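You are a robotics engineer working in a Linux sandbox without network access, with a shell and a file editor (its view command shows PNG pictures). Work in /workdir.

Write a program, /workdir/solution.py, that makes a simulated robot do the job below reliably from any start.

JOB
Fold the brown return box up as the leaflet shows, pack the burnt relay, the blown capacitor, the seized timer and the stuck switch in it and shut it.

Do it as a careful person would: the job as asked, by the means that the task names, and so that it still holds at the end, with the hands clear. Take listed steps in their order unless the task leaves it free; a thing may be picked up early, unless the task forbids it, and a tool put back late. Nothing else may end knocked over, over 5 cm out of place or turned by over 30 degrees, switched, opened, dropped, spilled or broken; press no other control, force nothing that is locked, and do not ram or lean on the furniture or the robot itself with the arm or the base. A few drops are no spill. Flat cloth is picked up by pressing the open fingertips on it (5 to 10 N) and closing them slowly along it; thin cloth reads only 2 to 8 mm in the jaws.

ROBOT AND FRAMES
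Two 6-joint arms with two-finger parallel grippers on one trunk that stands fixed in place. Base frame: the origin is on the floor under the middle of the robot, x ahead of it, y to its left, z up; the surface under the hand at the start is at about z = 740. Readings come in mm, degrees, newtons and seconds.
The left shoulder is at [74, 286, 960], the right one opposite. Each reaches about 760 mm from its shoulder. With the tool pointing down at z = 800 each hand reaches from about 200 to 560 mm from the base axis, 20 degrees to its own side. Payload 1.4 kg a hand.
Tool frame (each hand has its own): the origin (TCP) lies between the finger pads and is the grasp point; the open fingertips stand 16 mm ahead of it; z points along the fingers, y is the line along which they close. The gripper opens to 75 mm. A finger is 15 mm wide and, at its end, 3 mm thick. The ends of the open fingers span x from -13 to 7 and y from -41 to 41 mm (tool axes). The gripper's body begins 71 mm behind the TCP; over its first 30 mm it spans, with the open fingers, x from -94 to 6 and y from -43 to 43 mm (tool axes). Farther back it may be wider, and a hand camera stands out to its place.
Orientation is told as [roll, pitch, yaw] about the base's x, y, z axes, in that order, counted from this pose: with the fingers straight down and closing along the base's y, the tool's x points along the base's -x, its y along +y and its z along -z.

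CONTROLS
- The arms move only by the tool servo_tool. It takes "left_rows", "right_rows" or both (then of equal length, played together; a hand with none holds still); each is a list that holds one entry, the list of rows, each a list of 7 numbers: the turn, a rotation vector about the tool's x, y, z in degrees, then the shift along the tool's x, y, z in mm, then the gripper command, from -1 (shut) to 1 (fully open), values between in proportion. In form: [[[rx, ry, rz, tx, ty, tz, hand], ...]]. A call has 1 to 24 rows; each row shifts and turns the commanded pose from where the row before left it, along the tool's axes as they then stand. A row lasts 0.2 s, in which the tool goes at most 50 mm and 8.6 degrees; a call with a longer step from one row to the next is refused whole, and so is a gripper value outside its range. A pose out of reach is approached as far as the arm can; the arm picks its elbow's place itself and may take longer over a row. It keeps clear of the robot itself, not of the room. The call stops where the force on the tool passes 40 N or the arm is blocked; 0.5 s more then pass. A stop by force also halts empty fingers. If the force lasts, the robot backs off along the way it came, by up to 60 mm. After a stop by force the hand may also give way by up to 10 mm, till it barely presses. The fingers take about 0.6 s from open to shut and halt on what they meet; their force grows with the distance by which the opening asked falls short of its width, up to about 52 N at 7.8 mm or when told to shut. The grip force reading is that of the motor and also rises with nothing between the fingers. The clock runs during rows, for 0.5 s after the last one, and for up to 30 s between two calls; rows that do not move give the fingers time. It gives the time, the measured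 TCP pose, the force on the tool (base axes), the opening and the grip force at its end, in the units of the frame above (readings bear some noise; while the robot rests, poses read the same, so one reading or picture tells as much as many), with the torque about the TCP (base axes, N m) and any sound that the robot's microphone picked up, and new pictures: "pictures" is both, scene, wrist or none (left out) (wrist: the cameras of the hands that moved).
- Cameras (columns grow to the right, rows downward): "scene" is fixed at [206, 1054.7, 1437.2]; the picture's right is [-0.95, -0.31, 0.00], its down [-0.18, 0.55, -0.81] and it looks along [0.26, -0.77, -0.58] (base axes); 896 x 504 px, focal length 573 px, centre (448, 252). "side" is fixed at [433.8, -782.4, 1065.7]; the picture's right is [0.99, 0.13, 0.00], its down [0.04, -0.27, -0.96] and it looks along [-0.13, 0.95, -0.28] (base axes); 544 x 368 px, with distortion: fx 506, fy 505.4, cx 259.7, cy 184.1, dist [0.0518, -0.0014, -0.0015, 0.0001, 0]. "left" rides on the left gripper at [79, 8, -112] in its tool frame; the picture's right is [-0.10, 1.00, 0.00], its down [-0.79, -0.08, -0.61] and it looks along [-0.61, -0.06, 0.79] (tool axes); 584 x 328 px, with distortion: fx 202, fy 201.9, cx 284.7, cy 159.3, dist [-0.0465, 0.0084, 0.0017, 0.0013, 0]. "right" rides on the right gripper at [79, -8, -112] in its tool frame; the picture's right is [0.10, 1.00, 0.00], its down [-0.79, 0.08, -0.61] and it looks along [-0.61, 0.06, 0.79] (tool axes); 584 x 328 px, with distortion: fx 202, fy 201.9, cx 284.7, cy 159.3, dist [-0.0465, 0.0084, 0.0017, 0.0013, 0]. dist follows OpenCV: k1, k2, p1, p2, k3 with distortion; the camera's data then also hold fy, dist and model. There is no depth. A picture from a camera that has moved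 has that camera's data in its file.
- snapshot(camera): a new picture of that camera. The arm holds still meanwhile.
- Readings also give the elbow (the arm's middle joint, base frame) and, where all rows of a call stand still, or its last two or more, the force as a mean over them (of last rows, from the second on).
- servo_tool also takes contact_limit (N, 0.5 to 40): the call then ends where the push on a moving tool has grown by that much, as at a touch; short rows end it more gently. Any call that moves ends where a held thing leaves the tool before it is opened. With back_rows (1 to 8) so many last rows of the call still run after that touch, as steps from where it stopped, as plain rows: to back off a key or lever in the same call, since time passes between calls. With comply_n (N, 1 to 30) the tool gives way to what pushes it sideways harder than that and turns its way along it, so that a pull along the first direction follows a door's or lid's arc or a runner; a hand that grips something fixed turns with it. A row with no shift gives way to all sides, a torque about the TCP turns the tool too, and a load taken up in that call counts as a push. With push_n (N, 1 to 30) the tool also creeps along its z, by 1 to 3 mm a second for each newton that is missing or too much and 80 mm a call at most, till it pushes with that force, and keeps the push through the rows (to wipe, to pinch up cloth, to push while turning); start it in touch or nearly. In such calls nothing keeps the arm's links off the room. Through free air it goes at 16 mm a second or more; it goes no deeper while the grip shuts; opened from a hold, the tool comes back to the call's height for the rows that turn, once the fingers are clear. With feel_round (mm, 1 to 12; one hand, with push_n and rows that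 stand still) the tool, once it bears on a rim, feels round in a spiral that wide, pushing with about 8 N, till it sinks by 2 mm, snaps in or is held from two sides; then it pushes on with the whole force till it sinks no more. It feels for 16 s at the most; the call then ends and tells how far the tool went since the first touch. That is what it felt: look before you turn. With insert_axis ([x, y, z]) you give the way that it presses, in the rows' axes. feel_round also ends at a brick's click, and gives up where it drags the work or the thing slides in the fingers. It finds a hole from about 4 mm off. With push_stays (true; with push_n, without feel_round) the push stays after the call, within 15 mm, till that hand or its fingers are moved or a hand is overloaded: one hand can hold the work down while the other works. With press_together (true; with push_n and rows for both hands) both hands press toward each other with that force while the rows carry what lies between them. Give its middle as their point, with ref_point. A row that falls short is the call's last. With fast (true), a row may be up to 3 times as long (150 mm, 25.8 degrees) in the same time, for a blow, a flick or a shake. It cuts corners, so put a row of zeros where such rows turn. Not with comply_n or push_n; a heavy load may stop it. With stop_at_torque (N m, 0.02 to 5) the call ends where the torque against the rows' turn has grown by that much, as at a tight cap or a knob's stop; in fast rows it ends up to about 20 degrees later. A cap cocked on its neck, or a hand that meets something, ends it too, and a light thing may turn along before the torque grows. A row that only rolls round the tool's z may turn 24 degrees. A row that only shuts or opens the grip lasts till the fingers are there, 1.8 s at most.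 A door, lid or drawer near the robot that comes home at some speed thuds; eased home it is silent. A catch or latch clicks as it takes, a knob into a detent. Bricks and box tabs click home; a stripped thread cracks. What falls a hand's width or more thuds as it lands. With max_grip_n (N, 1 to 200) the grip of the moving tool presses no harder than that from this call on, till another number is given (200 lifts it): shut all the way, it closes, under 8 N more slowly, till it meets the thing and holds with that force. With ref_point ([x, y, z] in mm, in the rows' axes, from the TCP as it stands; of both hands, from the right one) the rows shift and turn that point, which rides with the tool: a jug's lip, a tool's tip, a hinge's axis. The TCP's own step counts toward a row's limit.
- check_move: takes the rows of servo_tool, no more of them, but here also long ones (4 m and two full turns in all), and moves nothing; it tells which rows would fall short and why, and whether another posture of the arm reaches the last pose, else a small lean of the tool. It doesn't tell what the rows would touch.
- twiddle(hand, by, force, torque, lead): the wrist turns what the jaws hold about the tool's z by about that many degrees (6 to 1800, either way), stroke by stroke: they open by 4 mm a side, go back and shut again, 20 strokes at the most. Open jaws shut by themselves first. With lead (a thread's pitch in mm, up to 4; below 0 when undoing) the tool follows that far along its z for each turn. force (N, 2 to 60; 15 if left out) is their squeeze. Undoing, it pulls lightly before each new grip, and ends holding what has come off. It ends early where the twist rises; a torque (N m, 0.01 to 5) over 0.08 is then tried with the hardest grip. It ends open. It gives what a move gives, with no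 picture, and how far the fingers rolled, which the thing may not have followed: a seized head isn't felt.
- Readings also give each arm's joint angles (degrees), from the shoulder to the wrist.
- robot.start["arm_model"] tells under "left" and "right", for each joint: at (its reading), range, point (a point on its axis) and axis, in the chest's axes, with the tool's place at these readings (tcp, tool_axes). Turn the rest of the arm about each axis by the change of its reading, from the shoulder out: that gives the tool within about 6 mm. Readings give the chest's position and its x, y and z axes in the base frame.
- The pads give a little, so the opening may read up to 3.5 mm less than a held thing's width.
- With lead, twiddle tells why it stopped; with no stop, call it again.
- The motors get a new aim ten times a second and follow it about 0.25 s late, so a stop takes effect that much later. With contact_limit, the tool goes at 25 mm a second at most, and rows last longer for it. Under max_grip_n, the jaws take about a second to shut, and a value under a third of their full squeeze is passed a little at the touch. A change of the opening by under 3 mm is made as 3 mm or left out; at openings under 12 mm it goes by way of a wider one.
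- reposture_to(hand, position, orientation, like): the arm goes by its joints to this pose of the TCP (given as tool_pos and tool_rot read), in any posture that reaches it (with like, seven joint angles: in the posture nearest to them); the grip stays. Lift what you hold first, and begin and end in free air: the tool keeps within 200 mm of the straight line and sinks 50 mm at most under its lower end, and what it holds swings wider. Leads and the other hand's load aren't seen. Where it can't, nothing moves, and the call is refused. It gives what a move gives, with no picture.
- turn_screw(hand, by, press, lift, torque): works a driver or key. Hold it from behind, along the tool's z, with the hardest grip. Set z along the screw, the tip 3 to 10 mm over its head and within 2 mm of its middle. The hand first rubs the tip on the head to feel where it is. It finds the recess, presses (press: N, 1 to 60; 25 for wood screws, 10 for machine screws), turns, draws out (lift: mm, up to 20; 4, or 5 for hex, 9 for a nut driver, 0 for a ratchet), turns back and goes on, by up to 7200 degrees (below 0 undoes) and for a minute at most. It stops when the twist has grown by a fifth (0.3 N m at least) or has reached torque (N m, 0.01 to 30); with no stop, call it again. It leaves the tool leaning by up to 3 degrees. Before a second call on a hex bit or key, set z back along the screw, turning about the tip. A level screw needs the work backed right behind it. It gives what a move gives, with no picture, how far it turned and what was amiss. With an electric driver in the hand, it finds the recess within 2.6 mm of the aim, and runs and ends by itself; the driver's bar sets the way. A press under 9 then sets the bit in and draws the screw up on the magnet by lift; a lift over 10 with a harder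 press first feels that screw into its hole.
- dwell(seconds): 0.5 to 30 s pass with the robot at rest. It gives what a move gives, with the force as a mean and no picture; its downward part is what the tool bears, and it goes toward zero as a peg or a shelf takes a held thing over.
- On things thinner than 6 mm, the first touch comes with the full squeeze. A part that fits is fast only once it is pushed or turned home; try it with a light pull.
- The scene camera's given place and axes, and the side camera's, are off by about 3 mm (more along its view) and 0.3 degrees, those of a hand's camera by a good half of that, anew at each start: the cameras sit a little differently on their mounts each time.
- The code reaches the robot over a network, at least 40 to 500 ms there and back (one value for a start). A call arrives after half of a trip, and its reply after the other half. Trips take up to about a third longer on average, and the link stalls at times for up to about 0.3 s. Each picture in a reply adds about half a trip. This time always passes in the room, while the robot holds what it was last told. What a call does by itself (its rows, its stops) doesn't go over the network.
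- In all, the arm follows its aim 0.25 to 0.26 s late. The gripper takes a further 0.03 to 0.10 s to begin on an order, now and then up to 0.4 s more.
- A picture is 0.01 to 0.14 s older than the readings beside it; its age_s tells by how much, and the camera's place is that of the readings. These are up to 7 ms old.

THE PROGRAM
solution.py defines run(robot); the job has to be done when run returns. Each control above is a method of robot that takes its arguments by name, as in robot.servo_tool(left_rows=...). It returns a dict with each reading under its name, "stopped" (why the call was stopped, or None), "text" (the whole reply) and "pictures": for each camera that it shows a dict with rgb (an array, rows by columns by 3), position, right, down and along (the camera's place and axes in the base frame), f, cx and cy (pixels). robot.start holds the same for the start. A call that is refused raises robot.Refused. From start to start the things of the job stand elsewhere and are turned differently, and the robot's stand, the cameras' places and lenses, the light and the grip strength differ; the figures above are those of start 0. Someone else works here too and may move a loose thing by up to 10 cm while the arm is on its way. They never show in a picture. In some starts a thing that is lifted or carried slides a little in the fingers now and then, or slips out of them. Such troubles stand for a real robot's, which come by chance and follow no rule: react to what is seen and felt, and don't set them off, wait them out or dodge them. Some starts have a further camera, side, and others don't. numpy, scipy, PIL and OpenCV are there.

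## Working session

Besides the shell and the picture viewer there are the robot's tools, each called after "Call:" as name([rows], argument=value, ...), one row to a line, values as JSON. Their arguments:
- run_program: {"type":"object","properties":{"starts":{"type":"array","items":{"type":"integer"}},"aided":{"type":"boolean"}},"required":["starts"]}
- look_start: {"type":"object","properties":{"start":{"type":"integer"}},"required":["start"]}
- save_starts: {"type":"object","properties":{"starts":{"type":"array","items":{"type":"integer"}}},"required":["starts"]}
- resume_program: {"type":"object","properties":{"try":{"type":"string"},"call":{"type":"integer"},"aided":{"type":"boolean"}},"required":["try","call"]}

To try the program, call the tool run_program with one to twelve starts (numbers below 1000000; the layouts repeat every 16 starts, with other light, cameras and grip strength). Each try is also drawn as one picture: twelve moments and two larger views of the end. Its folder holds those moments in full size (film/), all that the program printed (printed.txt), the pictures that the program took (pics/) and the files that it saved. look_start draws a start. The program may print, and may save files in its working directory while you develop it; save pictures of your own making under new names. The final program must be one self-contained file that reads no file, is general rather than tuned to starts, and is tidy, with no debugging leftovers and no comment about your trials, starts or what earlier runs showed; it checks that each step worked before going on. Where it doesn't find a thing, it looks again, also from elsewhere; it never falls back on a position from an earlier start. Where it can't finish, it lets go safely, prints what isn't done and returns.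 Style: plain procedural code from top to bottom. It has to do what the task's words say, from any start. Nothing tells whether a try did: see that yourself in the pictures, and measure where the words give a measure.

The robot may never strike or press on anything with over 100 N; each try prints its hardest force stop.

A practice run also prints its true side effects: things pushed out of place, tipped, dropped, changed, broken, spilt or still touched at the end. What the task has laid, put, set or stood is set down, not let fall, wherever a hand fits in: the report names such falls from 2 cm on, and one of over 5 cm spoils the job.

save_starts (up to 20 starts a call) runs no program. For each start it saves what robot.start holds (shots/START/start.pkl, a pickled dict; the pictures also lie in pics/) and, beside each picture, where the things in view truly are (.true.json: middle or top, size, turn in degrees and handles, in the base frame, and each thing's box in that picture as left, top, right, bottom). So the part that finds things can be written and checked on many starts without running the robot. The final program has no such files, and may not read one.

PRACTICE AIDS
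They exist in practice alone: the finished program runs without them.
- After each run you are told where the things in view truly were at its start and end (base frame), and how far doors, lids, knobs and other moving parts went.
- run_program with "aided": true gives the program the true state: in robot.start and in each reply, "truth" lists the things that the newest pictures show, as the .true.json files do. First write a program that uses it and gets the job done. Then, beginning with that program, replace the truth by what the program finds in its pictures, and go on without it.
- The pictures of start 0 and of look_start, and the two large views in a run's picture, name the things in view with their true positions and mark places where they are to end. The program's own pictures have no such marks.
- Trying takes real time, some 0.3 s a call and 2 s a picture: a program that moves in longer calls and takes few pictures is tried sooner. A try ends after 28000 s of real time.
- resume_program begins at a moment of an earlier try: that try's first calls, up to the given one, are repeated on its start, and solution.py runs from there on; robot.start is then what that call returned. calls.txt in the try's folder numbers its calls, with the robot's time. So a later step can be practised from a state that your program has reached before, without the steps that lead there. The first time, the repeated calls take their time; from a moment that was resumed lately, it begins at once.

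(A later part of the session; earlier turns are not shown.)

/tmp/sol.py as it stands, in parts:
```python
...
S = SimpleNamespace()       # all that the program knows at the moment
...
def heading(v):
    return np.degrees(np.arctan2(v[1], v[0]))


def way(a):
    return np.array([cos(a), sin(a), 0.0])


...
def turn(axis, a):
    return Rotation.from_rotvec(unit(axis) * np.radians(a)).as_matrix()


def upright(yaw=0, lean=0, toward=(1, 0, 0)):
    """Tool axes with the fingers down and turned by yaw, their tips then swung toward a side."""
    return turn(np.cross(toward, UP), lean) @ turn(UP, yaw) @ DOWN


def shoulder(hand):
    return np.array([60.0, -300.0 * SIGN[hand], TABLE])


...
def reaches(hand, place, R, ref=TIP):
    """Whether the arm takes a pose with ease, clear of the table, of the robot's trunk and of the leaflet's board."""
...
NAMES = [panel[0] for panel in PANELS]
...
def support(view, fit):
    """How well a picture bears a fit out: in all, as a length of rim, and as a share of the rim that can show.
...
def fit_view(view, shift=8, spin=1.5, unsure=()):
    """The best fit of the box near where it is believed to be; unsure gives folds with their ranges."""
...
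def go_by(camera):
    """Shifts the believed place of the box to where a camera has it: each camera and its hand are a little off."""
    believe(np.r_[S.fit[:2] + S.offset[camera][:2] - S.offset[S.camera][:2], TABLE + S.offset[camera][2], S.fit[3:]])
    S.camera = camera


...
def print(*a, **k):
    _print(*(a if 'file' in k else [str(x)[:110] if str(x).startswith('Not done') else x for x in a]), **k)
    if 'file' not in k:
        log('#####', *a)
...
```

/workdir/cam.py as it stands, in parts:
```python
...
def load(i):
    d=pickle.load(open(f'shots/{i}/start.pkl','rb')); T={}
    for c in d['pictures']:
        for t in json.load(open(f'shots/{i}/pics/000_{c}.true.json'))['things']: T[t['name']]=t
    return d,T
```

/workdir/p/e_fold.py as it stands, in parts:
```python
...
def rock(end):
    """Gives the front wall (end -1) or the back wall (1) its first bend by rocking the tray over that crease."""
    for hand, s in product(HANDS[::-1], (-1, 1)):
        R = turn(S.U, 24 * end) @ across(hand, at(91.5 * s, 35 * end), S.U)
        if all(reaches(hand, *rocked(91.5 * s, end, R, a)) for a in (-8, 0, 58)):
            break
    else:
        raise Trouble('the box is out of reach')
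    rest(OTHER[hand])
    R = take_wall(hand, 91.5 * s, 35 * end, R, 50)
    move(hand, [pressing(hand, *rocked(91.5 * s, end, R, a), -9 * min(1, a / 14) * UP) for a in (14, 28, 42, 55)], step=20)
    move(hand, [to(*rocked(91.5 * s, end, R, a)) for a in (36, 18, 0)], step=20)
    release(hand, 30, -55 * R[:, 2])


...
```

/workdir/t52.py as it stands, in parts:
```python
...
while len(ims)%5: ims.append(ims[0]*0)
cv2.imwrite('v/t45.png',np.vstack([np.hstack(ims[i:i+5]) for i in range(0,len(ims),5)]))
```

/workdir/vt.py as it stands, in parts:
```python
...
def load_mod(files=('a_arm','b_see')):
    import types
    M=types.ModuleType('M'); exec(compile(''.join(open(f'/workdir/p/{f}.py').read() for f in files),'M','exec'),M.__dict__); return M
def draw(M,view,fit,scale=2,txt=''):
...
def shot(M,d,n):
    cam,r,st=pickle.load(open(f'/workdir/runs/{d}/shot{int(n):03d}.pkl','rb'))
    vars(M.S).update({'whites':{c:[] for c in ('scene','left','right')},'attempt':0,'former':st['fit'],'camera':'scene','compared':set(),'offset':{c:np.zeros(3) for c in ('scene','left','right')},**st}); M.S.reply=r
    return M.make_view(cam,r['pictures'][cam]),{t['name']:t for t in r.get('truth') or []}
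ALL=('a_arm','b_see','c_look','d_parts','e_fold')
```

```bash
cd /workdir; cat > t56.py <<'EOF'
from vt import *
import itertools,sys
from types import SimpleNamespace as NS
M=load_mod(ALL); S=M.S
view,T=shot(M,'074_start231',39); S.margin=10
def picks(place,yaw,skews,rolls=(0,)):
    out=[]
    for sk,pitch,hand,q,roll in itertools.product(skews,range(-20,-51,-5),M.HANDS,(0,180,90,270),rolls):
        a=yaw+q+sk; R=M.turn(M.way(a),roll)@M.upright(a,pitch,M.way(a))
        if all(M.reaches(hand,place+z*M.UP,R,M.GRASP) for z in (12,62)):
            n=sum(all(M.reaches(hand,g+z*M.UP,M.upright(M.heading(g-M.shoulder(hand)),pitch,g-M.shoulder(hand)),M.GRASP) for z in (12,62)) for g in M.HANDOVER)
            return '%s%d/%d/%d'%(hand[0],sk,pitch,n)
    return '-'
for x,y in [(176,113),(182,100),(170,0),(160,50),(180,-100),(200,0),(170,-180),(160,-250),(190,-300),(150,-100)]:
    t=time.time()
    p=np.array([x,y,740.])
    print(x,y,*[' '.join(picks(p,a,sk) for a in (0,22,45,67))+' |' for sk in ((0,),(0,-25,25))],'%.0f'%(time.time()-t))
EOF
python3 t56.py; grep -h "truly\|middle" /dev/null; python3 - <<'EOF'
import glob,json
for s in range(16):
    for f in sorted(glob.glob('/workdir/shots/*/pics/*scene.true.json')):
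        n=int(f.split('/')[3])
        if n%16==s:
            d=json.load(open(f)); d=d if isinstance(d,list) else d.get('things',d)
            print(s,[(t['name'].split()[1][:3],[round(x) for x in t.get('centre',t.get('middle'))[:2]],round(t.get('yaw',0))) for t in d if t['name'] in M] if 0 else [(t['name'].split()[1][:3],[round(x) for x in t['centre'][:2]],round(t['yaw'])) for t in d if t['name'].split()[0] in ('burnt','blown','seized','stuck')]); break
EOF
```

```text
176 113 l0/-30/0 - - - | l0/-30/0 l-25/-40/0 - l25/-40/0 | 0
182 100 l0/-25/0 - - - | l0/-25/0 l-25/-25/0 - l25/-25/0 | 0
170 0 - - - - | - - - - | 0
160 50 - - - - | - - - - | 0
180 -100 l0/-25/0 - - - | l0/-25/0 l-25/-25/0 - l25/-25/0 | 0
200 0 l0/-20/0 l0/-20/0 - l0/-20/0 | l0/-20/0 l0/-20/0 l-25/-20/0 l0/-20/0 | 1
170 -180 - - - - | - - - - | 0
160 -250 - - - - | - - - - | 0
190 -300 r0/-20/5 - - - | r0/-20/5 r-25/-20/5 - r25/-20/5 | 0
150 -100 - - - - | - - - - | 0
0 [('rel', [310, -73], 96), ('cap', [442, -248], -79), ('tim', [530, -114], 115), ('swi', [207, -96], -111)]
1 [('rel', [472, -161], 86), ('cap', [412, -331], -109), ('tim', [698, -195], 71), ('swi', [430, -251], 54)]
2 [('rel', [273, -108], -148), ('cap', [329, -195], -169), ('tim', [500, -142], 125), ('swi', [399, -243], 108)]
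3 [('rel', [429, -23], 74), ('cap', [494, -51], -79), ('tim', [365, -216], 179), ('swi', [517, 78], -93)]
4 [('rel', [224, -179], 71), ('cap', [380, -103], -75), ('tim', [334, -288], -14), ('swi', [219, -88], -77)]
5 [('rel', [537, -138], -152), ('cap', [316, -166], 126), ('tim', [339, 56], 178), ('swi', [296, -6], -161)]
6 [('rel', [305, -261], 165), ('cap', [446, -33], -112), ('tim', [455, -112], 8), ('swi', [277, -183], 63)]
7 [('rel', [337, -135], -179), ('cap', [487, -4], 29), ('tim', [271, 2], 177), ('swi', [182, 100], -120)]
8 [('rel', [457, -112], 40), ('cap', [372, -146], 150), ('tim', [378, -219], -89), ('swi', [259, -134], 139)]
9 [('rel', [203, 123], 79), ('cap', [440, -155], -32), ('tim', [348, 54], 68), ('swi', [312, -46], 175)]
10 [('rel', [551, -207], -131), ('cap', [293, -161], 160), ('tim', [460, -104], -51), ('swi', [608, -135], 171)]
11 [('rel', [219, 42], 171), ('cap', [472, -237], 168), ('tim', [278, -219], -40), ('swi', [384, 47], -3)]
12 [('rel', [267, -26], 99), ('cap', [252, -307], 177), ('tim', [395, -328], 80), ('swi', [311, -240], 14)]
13 [('rel', [357, -78], -112), ('cap', [322, -308], 19), ('tim', [426, -158], 77), ('swi', [455, -299], 106)]
14 [('rel', [622, 31], 99), ('cap', [410, 16], -32), ('tim', [524, 38], 2), ('swi', [453, -51], 3)]
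15 [('rel', [502, -34], 93), ('cap', [693, 48], 150), ('tim', [594, -156], -165), ('swi', [411, -137], -16)]
```

```bash
cd /workdir; for d in runs/07[0-4]_*; do n=$(grep -c "take_part>draw_into_reach r[0-9]* [LR]" $d/log.txt); [ $n -gt 0 ] && echo "$d $n $(grep -A1 -m1 'take_part>draw_into_reach [lr][ei]' $d/log.txt | tail -1 | cut -c1-40) $(grep -m2 'take_part>draw_into_reach r[0-9]* [LR]' $d/log.txt | awk '{print $5}' | tr '\n' ' ')"; done; grep -n "def take_view" -B32 -A12 p/b_see.py | head -120
```

```text
runs/072_start199 3         PARTS swi(175,90,59) | TRUE rel( L(-208,-140,19) L(-147,-233,21) 
runs/073_start200 3         PARTS rel(689,-268,365) | TRUE r R(298,-104,27) R(204,-46,26) 
runs/073_start202 3         PARTS rel(609,-325,-180) | TRUE  R(247,-160,31) R(221,-49,29) 
runs/073_start223 3         PARTS cap(699,35,145) | TRUE rel L(255,196,27) L(265,90,27) 
runs/074_start231 39         PARTS swi(182,87,60) | TRUE rel( L(-189,-146,17) L(-118,-246,6) 
runs/074_start234 3         PARTS tim(644,-256,6) | TRUE rel R(248,-88,29) R(188,-45,29) 
runs/074_start236 3         PARTS cap(645,-259,269) | TRUE r R(258,-71,23) R(186,7,22) 
120-    return hulls
121-
122-
123-def table_grid(x0, x1, y0, y1, step, height=0):
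124-    x, y = np.meshgrid(np.arange(x0, x1, step), np.arange(y0, y1, step), indexing='ij')
125-    return np.stack([x, y, np.full(x.shape, TABLE + height)], -1)
126-
127-
128-def make_view(camera, picture):
129-    """A picture with its camera's data, and maps of what is free of the robot and what is card."""
130-    view = SimpleNamespace(camera=camera, **{'fy': picture['f'], 'dist': np.zeros(5), **picture})
131-    view.pivot = tip(camera) if camera in HANDS else np.array(view.position, float)
132-    view.free = np.ones(view.rgb.shape[:2], np.float32)
133-    for hand in HANDS:
134-        for hull in robot_hulls(hand, 2 if hand == camera else 8):
135-            hull = hull[(hull - view.position) @ view.along > 25]
136-            if len(hull) > 2:
137-                cv2.fillConvexPoly(view.free, cv2.convexHull(project(view, hull).astype(np.int32)), 0)
138-    rgb = cv2.GaussianBlur(view.rgb.astype(np.float32), (0, 0), 0.7)
139-    grid = table_grid(300, 720, -450, 300, 6)
140-    seen = sample(view, rgb, grid)[sample(view, view.free, grid) > 0.99]
141-    seen = seen if len(seen) > 200 else rgb.reshape(-1, 3)
142-    warmth = (seen[:, 0] - seen[:, 2]) / (seen[:, 0] + seen[:, 2] + 12)
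143-    grey = seen[warmth < max(0.1, np.percentile(warmth, 10))]
144-    S.whites[camera].append(np.median(grey[grey.sum(1) >= np.median(grey.sum(1))], 0))
145-    view.colour = rgb / np.median(S.whites[camera], 0)
146-    red, blue = view.colour[..., 0], view.colour[..., 2]
147-    view.card = np.clip(((red - blue) / (red + blue + 0.08) - 0.03) / 0.12, 0, 1)
148-    view.light = np.log(view.colour.mean(2) + 0.08)
149-    return view
150-
151-
152:def take_view(camera):
153-    return make_view(camera, S.robot.snapshot(camera=camera)['pictures'][camera])
154-
155-
156-# ---------------------------------------------------------------- fitting the box to a picture
157-
158-def visible_edges(view, fit):
159-    """The outline points that a view should show. Their normals are a pixel long and point off the card."""
160-    R, t = panel_frames(fit, view.pivot)
161-    points = np.einsum('nij,nj->ni', R[OWNER], EDGE) + t[OWNER]
162-    keep = np.flatnonzero(sample(view, view.free, points[None])[0] > 0.99)
163-    far = np.linalg.norm(points[keep] - view.position, axis=1)
164-    keep = keep[first_hits(R, t, view.position, unit(points[keep] - view.position))[1] > far - 6]
```

```bash
cd /workdir; cat > t57.py <<'EOF'
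from vt import *
M=load_mod(ALL); S=M.S
ims=[]
for d,n in (('074_start225',408),('074_start225',424),('074_start236',388),('074_start236',407)):
    view,T=shot(M,d,n); M.go_by('left')
    fit=M.fit_view(view,10,3,[('flap',0,112),('back wall',0,36)])
    print(d,n,fit[M.FOLDS+M.NAMES.index('flap')],M.support(view,fit))
    ims.append(draw(M,view,fit,1,'%s:%d'%(d,n)))
cv2.imwrite('v/t45.png',np.vstack([np.hstack(ims[i:i+2]) for i in (0,2)]))
EOF
python3 t57.py; sed -n '/^405 /,/===== 15/p' runs/074_start236/log.txt | cut -c1-120
```

```text
074_start225 408 43.87441368188942 (np.float64(39.554226772817536), np.float64(46.90837755428853), np.float64(0.9147386931990362))
074_start225 424 56.12956354050642 (np.float64(44.0967191502691), np.float64(51.73617420190003), np.float64(0.9094575506396906))
074_start236 388 46.81713067156468 (np.float64(46.39462230537572), np.float64(34.191586367396), np.float64(0.9368980074273574))
074_start236 407 64.53606694190653 (np.float64(46.16031347262433), np.float64(39.360363947672795), np.float64(0.9150340924442696))
405 2691/828 fold_on_lid>sweep r11 L(-3,322,111) e(-3,4,3) F(-1,1,-1) o0 
406 2699/830 fold_on_lid>unpin r9 R(-6,186,107) e(-1,-1,-6) F(-3,-2,-0) o0 
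407     fold_on_lid>look left TRUE FL=56 LW=94 RW=94 BW=15 LBe=83 RBe=86 LS=90 RS=92 WT=90 box(389,-174,741,87 t0)
        FIT FW=90 WT=90 IW=90 BW=16 FL=65 LS=90 LFe=90 LBe=82 LW=91 RS=90 RFe=90 RBe=83 RW=93 box(395,-163,736,87) err(-
===== 15 raise the back wall after call 407
```

View /workdir/v/t45.png

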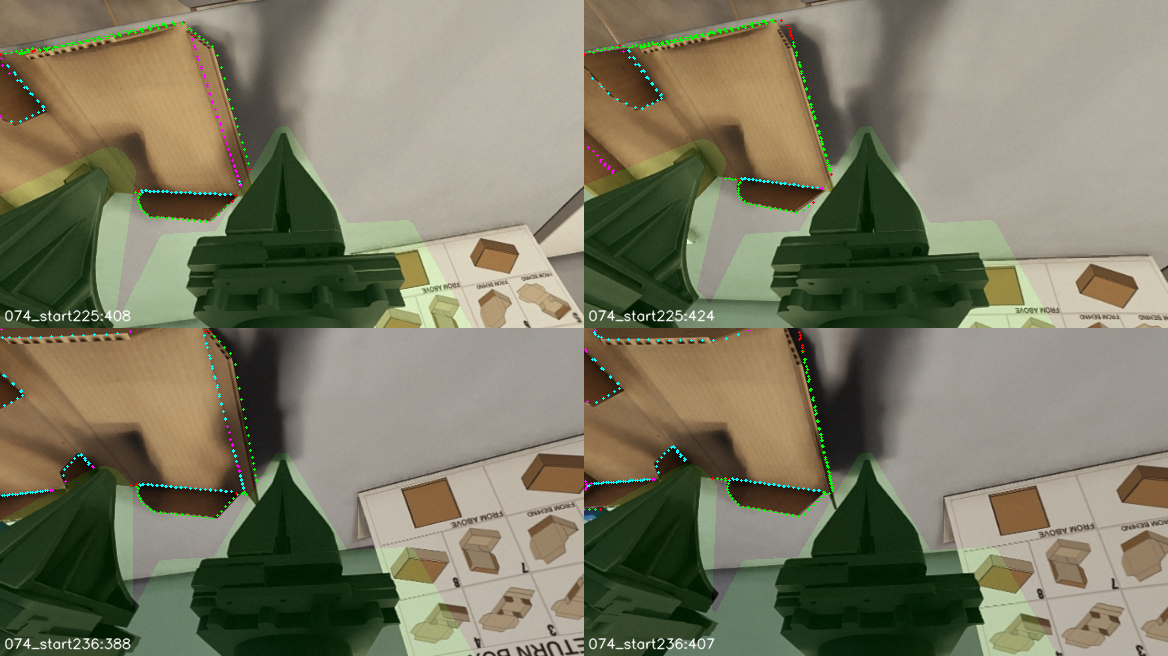

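```bash
cd /workdir && ls && wc -l p/*.py && cat p/a_arm.py
```

```text
build.py
cam.py
e1.py
e2.py
e3.py
e4.py
e5.py
e6.py
ears.py
ed.py
fitv.py
fv.py
gview.py
kin.py
lg
looks72.pkl
mock.py
mock2.py
mont.py
mp.py
o0.txt
o1.txt
p
p_bak_0240
p_bak_0500
p_bak_0730
p_bak_1120
p_bak_1340
p_bak_1400
p_bak_1500
p_bak_1515
p_bak_2200
p_bak_2350
pics
runs
sh6.py
shots
sim2d.py
sl
solution.py
src
start0
sv.py
t1.py
t10.py
t11.py
t12.py
t13.py
t14.py
t15.py
t16.py
t2.py
t20.py
t21.py
t22.py
t23.py
t24.py
t24b.py
t25.py
t26.py
t27.py
t28.py
t29.py
t3.py
t30.py
t31.py
t32.py
t4.py
t40.py
t41.py
t42.py
t43.py
t44.py
t45.py
t46.py
t47.py
t48.py
t49.py
t5.py
t50.py
t51.py
t52.py
t53.py
t54.py
t55.py
t56.py
t57.py
t6.py
t7.py
t8.py
t9.py
v
vt.py
x_cap.py
x_fault.py
x_lift.py
x_nopack.py
x_sab.py
   357 p/a_arm.py
   245 p/b_see.py
   327 p/c_look.py
   366 p/d_parts.py
   778 p/e_fold.py
   139 p/z_debug.py
  2212 total
"""Folds the return box as its leaflet shows, packs the four failed parts and shuts it.

Lengths are in mm, angles in degrees, forces in N. Points of the box are told as (u, v, z):
u across it to the right, v from the middle of its floor toward the lid, z up from the table.
"""
import re
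from itertools import product
from types import SimpleNamespace

import cv2
import numpy as np
from scipy.spatial.transform import Rotation

TABLE = 740.0
UP = np.array([0.0, 0.0, 1.0])
HANDS = ('left', 'right')
SIGN = {'left': -1, 'right': 1}
OTHER = {'left': 'right', 'right': 'left'}
DOWN = np.diag([-1.0, 1.0, -1.0])       # tool axes with the fingers straight down
TIP = np.array([0.0, 0.0, 16.0])        # the shut fingertips, in tool axes
STIFFNESS = np.array([80, 80, 80, 10, 10, 10.0])        # of the joints, N m per radian
LIMITS = np.array([[-148, 173], [-88, 118], [2, 175], [-88, 88], [2, 178], [-118, 118.0]])
EASY = LIMITS + np.array([[6, -6], [6, -6], [40, -8], [4, -4], [6, -6], [5, -5]])

BULK = np.array([(x, y * side, z) for side in (-1, 1) for x, y, z in (      # corners of a hand and its camera
    (96, 29, -99), (110, 29, -117), (76, 29, -143), (-96, 45, -71), (6, 45, -71), (6, 45, -130), (-80, 45, -130))])
BALLS = np.array([(4, 50, -3, 43), (4, -50, -3, 43), (-40, 0, -78, 117), (105, 0, -126, 41)])    # its room at the trunk

S = SimpleNamespace()       # all that the program knows at the moment


class Trouble(Exception):
    """A step that could not be done."""


# ---------------------------------------------------------------- geometry

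def unit(v):
    v = np.asarray(v, float)
    return v / np.linalg.norm(v, axis=-1, keepdims=True)


def cos(a):
    return np.cos(np.radians(a))


def sin(a):
    return np.sin(np.radians(a))


def heading(v):
    return np.degrees(np.arctan2(v[1], v[0]))


def way(a):
    return np.array([cos(a), sin(a), 0.0])


def wrap(a, period=360):
    return (a + period / 2) % period - period / 2


def apart(place, others):
    """How far a place is from the nearest of some others, as seen from above."""
    return min([np.linalg.norm((place - other)[:2]) for other in others] + [999])


def turn(axis, a):
    return Rotation.from_rotvec(unit(axis) * np.radians(a)).as_matrix()


def upright(yaw=0, lean=0, toward=(1, 0, 0)):
    """Tool axes with the fingers down and turned by yaw, their tips then swung toward a side."""
    return turn(np.cross(toward, UP), lean) @ turn(UP, yaw) @ DOWN


def shoulder(hand):
    return np.array([60.0, -300.0 * SIGN[hand], TABLE])


def across(hand, place, line, lean=0, toward=None):
    """Tool axes with the jaws closing along a line, the tips swung against it by lean."""
    bearing = heading(place - shoulder(hand))
    yaw = bearing + wrap(heading(line) - 90 - bearing, 180)
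    return upright(yaw, lean, -line if toward is None else toward)


# ---------------------------------------------------------------- the arms

def arm_pose(hand, q):
    """TCP, tool axes, and a point and the axis of each joint, at the joint angles q."""
    s = SIGN[hand]
    points = np.array([[60, 0, 919], [80, 0, 960], [80, 0, 1224], [325, 0, 1284], [365, 0, 1210],
                       [325, 0, 1174.7], [280.8, 0, 1043.7]]) - [0, 300 * s, 0]
    axes = np.array([[0, 0, s], [0, 1, 0], [0, 1, 0], [0, 1, 0], [-s, 0, 0], [0, 0, -s]], float)
    turns = Rotation.from_rotvec(axes * np.radians(q - [0, 0, 90, 90, 90, 0])[:, None]).as_matrix()
    R, t, at, along = np.eye(3), np.zeros(3), [], []
    for point, axis, T in zip(points, axes, turns):
        at.append(R @ point + t)
        along.append(R @ axis)
        R, t = R @ T, t + R @ (point - T @ point)
    return R @ points[6] + t, R @ DOWN, np.array(at), np.array(along)


def joints(hand):
    return np.array(S.reply[hand + '_joint angles'], float)[[0, 1, 3, 4, 5, 6]]


def converge(hand, tcp, R, q):
    """Joint angles near q for a pose, and by how much they miss it."""
    q = np.array(q, float)
    for _ in range(40):
        p, Q, at, along = arm_pose(hand, q)
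        miss = np.r_[tcp - p, 200 * Rotation.from_matrix(R @ Q.T).as_rotvec()]
        if np.linalg.norm(miss) < 0.05:
            break
        J = np.vstack([np.cross(along, p - at).T, 200 * along.T])
        step = np.degrees(np.linalg.solve(J.T @ J + 50 * np.eye(6), J.T @ miss))
        q = np.clip(q + step * min(1, 20 / np.abs(step).max()), *LIMITS.T)
    return q, np.linalg.norm(miss)


def posture(hand, place, R, ref=TIP):
    """Joint angles that put the tool's point ref at a place, and by how much they miss it."""
    bearing = heading(place - shoulder(hand))
    roll = np.clip(wrap(bearing - heading(R[:, 1]) + 90) * SIGN[hand], -110, 110)
    return converge(hand, place - R @ ref, R, [bearing * SIGN[hand], 20, 90, 70, 90, roll])


def reaches(hand, place, R, ref=TIP):
    """Whether the arm takes a pose with ease, clear of the table, of the robot's trunk and of the leaflet's board."""
    x, y, z = (place + (BALLS[:, :3] - ref) @ R.T).T
    beam = np.hypot(np.maximum(x - 120, 0), np.maximum(z - 848, 0)) - BALLS[:, 3]
    column = np.hypot(x[3] - 85, y[3] - shoulder(hand)[1]) - 35
    if (place + (BULK - ref) @ R.T)[:, 2].min() < TABLE + 8 or min(*beam, column) < S.margin:
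        return False
    q, miss = posture(hand, np.asarray(place, float), R, ref)
    x, y, z = (S.board[:, None] - arm_pose(hand, q)[2][3:]).T
    board = np.hypot(np.maximum(x * cos(30) - z * sin(30), 0), np.maximum(y, 0))
    return miss < 0.5 and np.all(q > EASY[:, 0]) and np.all(q < EASY[:, 1]) and board.min() > 70


def swing_to_reach(hand, axis, poses, ref=TIP, most=40):
    """The least turn about an axis that lets the arm reach all the poses."""
    for a in sorted(range(-most, most + 1, 5), key=abs):
        T = turn(axis, a)
        if all(reaches(hand, place, T @ R, ref) for place, R in poses):
            return T
    raise Trouble('the %s hand cannot reach its work' % hand)


def read_pose(hand):
    R = Rotation.from_euler('xyz', S.reply[hand + '_tool_rot'], degrees=True).as_matrix() @ DOWN
    return np.array(S.reply[hand + '_tool_pos'], float), R


def tip(hand, ref=TIP):
    p, R = read_pose(hand)
    return p + R @ ref


def aim(hand, ref=TIP):
    p, R = S.command[hand]
    return p + R @ ref


def force(hand):
    return np.array(S.reply[hand + '_force'], float)


def opening(hand):
    return S.reply[hand + '_opening']


def pad(R, side, gap):
    """The end of the finger that lies toward a side, in tool axes, with the jaws open by gap."""
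    return TIP + [0, np.sign(R[:, 1] @ side) * gap / 2, 0]


def to(place, R=None, gap=None, rows=0):
    """A waypoint; what is None stays as it is."""
    return place, R, gap, rows


def pressing(hand, place, R, F, ref=TIP, gap=None, rows=0):
    """The waypoint that makes the soft arm press with the force F while it rests at a place."""
    q, _ = posture(hand, place, R, ref)
    p0, Q0, at, along = arm_pose(hand, q)
    p, Q, _, _ = arm_pose(hand, q + np.degrees(np.cross(along, place - at) @ F / 1000 / STIFFNESS))
    return to(place + p + Q @ ref - p0 - Q0 @ ref, Q @ Q0.T @ R, gap, rows)


def spread(hand, path, ref, step, swing):
    """Poses of the TCP and openings, one for each row, along the waypoints of the point ref."""
    (p, R), gap = S.command[hand], S.gap[hand]
    poses = []
    for place, Q, new_gap, rows in path:
        start = p + R @ ref
        place = start if place is None else np.asarray(place, float)
        new_gap = gap if new_gap is None else new_gap
        twist = Rotation.from_matrix(R.T @ (R if Q is None else Q)).as_rotvec()
        far, angle = np.linalg.norm(place - start), np.degrees(np.linalg.norm(twist))
        n = int(max(rows - 1, far / step - 0.01, angle / swing, (far + angle) / 48, 0)) + 1
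        for k in np.arange(1, n + 1) / n:
            Rk = R @ Rotation.from_rotvec(twist * k).as_matrix()
            poses.append((start + (place - start) * k - Rk @ ref, Rk, gap + (new_gap - gap) * k))
        p, R, gap = poses[-1]
    return poses


def at_trunk():
    return "robot's body" in S.reply['text']


def command_reached(hand, before, row, shortfall):
    """Sets the command to where the robot left it in a row that fell short by so many mm and degrees."""
    (p, R, _), (q, Q, S.gap[hand]) = before, row
    twist = Rotation.from_matrix(Q.T @ R).as_rotvec()
    back = np.minimum(shortfall / (np.array([np.linalg.norm(p - q), np.degrees(np.linalg.norm(twist))]) + 1e-6), 1)
    S.command[hand] = q + back[0] * (p - q), Q @ Rotation.from_rotvec(back[1] * twist).as_matrix()


def play(plans, **options):
    """Sends the poses of one hand or both as rows. Tells whether they all ran."""
    total = max(map(len, plans.values()))
    for first in range(0, total, 24):
        rows, sent = {}, {}
        for hand, poses in plans.items():
            sent[hand] = [(*S.command[hand], S.gap[hand])] + [
                poses[min(k, len(poses) - 1)] for k in range(first, min(first + 24, total))]
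            rows[hand + '_rows'] = [[
                [float(x) for x in (*np.degrees(Rotation.from_matrix(R.T @ Q).as_rotvec()), *(R.T @ (q - p)),
                                    np.clip(gap / 37.5 - 1, -1, 1))]
                for (p, R, _), (q, Q, gap) in zip(sent[hand], sent[hand][1:])]]
        S.reply = S.robot.servo_tool(**rows, **options)
        S.clicks += S.reply['text'].count('click')
        S.margin = min(S.margin + 4 * at_trunk(), 32)
        short = re.search(r'(left|right) hand out of reach.*?row (\d+).*?short by ([\d.]+) mm and ([\d.]+)', S.reply['text'])
        for hand in plans:
            last = int(short[2]) if short else len(sent[hand]) - 1
            shortfall = short.group(3, 4) if short and short[1] == hand else (0, 0)
            command_reached(hand, *sent[hand][last - 1:last + 1], np.array(shortfall, float))
        if S.reply['stopped']:
            S.command = {hand: read_pose(hand) for hand in HANDS}
            for hand in S.pinned.keys() - plans.keys():
                move(hand, [pressing(hand, tip(hand), *S.pinned[hand][1:])], step=12)
        if S.reply['stopped'] or short:
            return False
    return True


def move(hand, path, ref=TIP, step=25, swing=8, **options):
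    return play({hand: spread(hand, path, ref, step, swing)}, **options)


def lifted(hand, place, R, ref, clear):
    """A place raised to a clear height, and drawn in as far as the arm needs there; and the joint angles."""
    place = place + UP * max(0, TABLE + clear - place[2])
    for _ in range(8):
        q, miss = posture(hand, place, R, ref)
        if miss < 1 and q[2] > 30:
            break
        place = place + 15 * unit((shoulder(hand) - place) * [1, 1, 0])
    return place, q, miss


def route(hand, place, R, gap=None, ref=TIP, clear=100):
    """Waypoints up to a clear height, over by the joints, and down to a place."""
    start, Q = aim(hand, ref), S.command[hand][1]
    if np.linalg.norm((start - place)[:2]) < 30 and np.trace(Q.T @ R) > 2.8:
        return [to(place, R, gap)]
    if hand == 'left' and fold('back wall') > 25 and min(start[1], place[1]) < 120:
        clear = max(clear, 190)     # over the raised lid
    a, qa, miss = lifted(hand, start, Q, ref, clear)
    if miss > 2:
        a, qa = start, joints(hand)
    b, qb, miss = lifted(hand, place, R, ref, clear)
    if miss > 2:
        raise Trouble('the %s hand cannot reach its work' % hand)
    path = [to(a)] if a[2] > start[2] + 1 else []
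    n = int(np.abs(qb - qa).max() / 7) + 1
    for k in range(1, n):
        p, Q, _, _ = arm_pose(hand, qa + (qb - qa) * k / n)
        p = p + Q @ ref
        path.append(to([p[0], p[1], np.clip(p[2], min(a[2], b[2]), max(a[2], b[2]) + 30)], Q))
    return path + [to(b, R, gap)] + ([to(place)] if np.linalg.norm(b - place) > 1 else [])


def go(hand, place, R, gap=None, ref=TIP, clear=100):
    """Takes a hand through free air to a place."""
    for _ in range(2):
        move(hand, route(hand, place, R, gap, ref, clear), ref, step=40, swing=8.4)
        if np.linalg.norm(tip(hand, ref) - place) < 25:
            return
        if np.linalg.norm(lag(hand, ref)) > 22:
            S.command[hand] = read_pose(hand)
        if at_trunk():
            move(hand, [to(tip(hand) + [60, 0, 10])])
        elif 'other arm' in S.reply['text']:
            move(hand, [to(tip(hand) + [-15, -70 * SIGN[hand], 0])])
    raise Trouble('the %s hand was stopped on its way' % hand)


def go_both(left, right, clear=100):
    """Takes both hands through free air, each to its (place, axes, opening)."""
    goals = dict(zip(HANDS, (left, right)))
    play({hand: spread(hand, route(hand, *goal, clear=clear), TIP, 40, 8.4) for hand, goal in goals.items()})
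    for hand in sorted(HANDS, key=lambda hand: hand + ' hand out of reach' in S.reply['text']):
        if np.linalg.norm(tip(hand) - goals[hand][0]) > 25:
            go(hand, *goals[hand], clear=clear)


def lag(hand, ref=TIP):
    """How far the command is ahead of where the hand has got to."""
    return aim(hand, ref) - tip(hand, ref)


def settle(hand, place, ref=TIP):
    """Makes up for what a hand in free air falls short of a place."""
    if np.linalg.norm(place - tip(hand, ref)) > 2.5:
        move(hand, [to(place + lag(hand, ref))], ref, step=15)


def grip(hand, newtons):
    move(hand, [to(None, gap=0)], max_grip_n=newtons)
    return opening(hand)


def release(hand, gap, away):
    """Opens the jaws where the hand is and draws it away."""
    move(hand, [to(None, gap=gap), to(tip(hand) + away)], step=20)


def resting(hand):
    """A place, axes and opening that keep a hand out of the way and out of the pictures."""
    return np.array([215.0, -420.0 * SIGN[hand], TABLE + 190]), upright(-35 * SIGN[hand]), 0


def rest(hand):
    if np.linalg.norm(tip(hand) - resting(hand)[0]) > 40:
        go(hand, *resting(hand), clear=150)


def pin(hand, place, R, push=14, shove=0):
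    """Holds the card down with the shut fingers, which stand over the place. That also tells the table's height."""
    ahead, F = lag(hand) * [1, 1, 0], shove - push * UP
    S.pinned[hand] = place, R, F
    if not move(hand, [to(place + ahead + 15 * UP), to(place + ahead - 3 * UP), pressing(hand, place + ahead, R, F)], step=12):
        raise Trouble('the %s hand could not hold the card down' % hand)
    if tip(hand)[2] < TABLE + 16:
        S.offset[hand][2] = tip(hand)[2] - TABLE - 2.5


def unpin(hand):
    if hand in S.pinned:
        place, R, _ = S.pinned.pop(hand)
        move(hand, [to(tip(hand) - 5 * UP, R), to(place + 100 * UP)])
```

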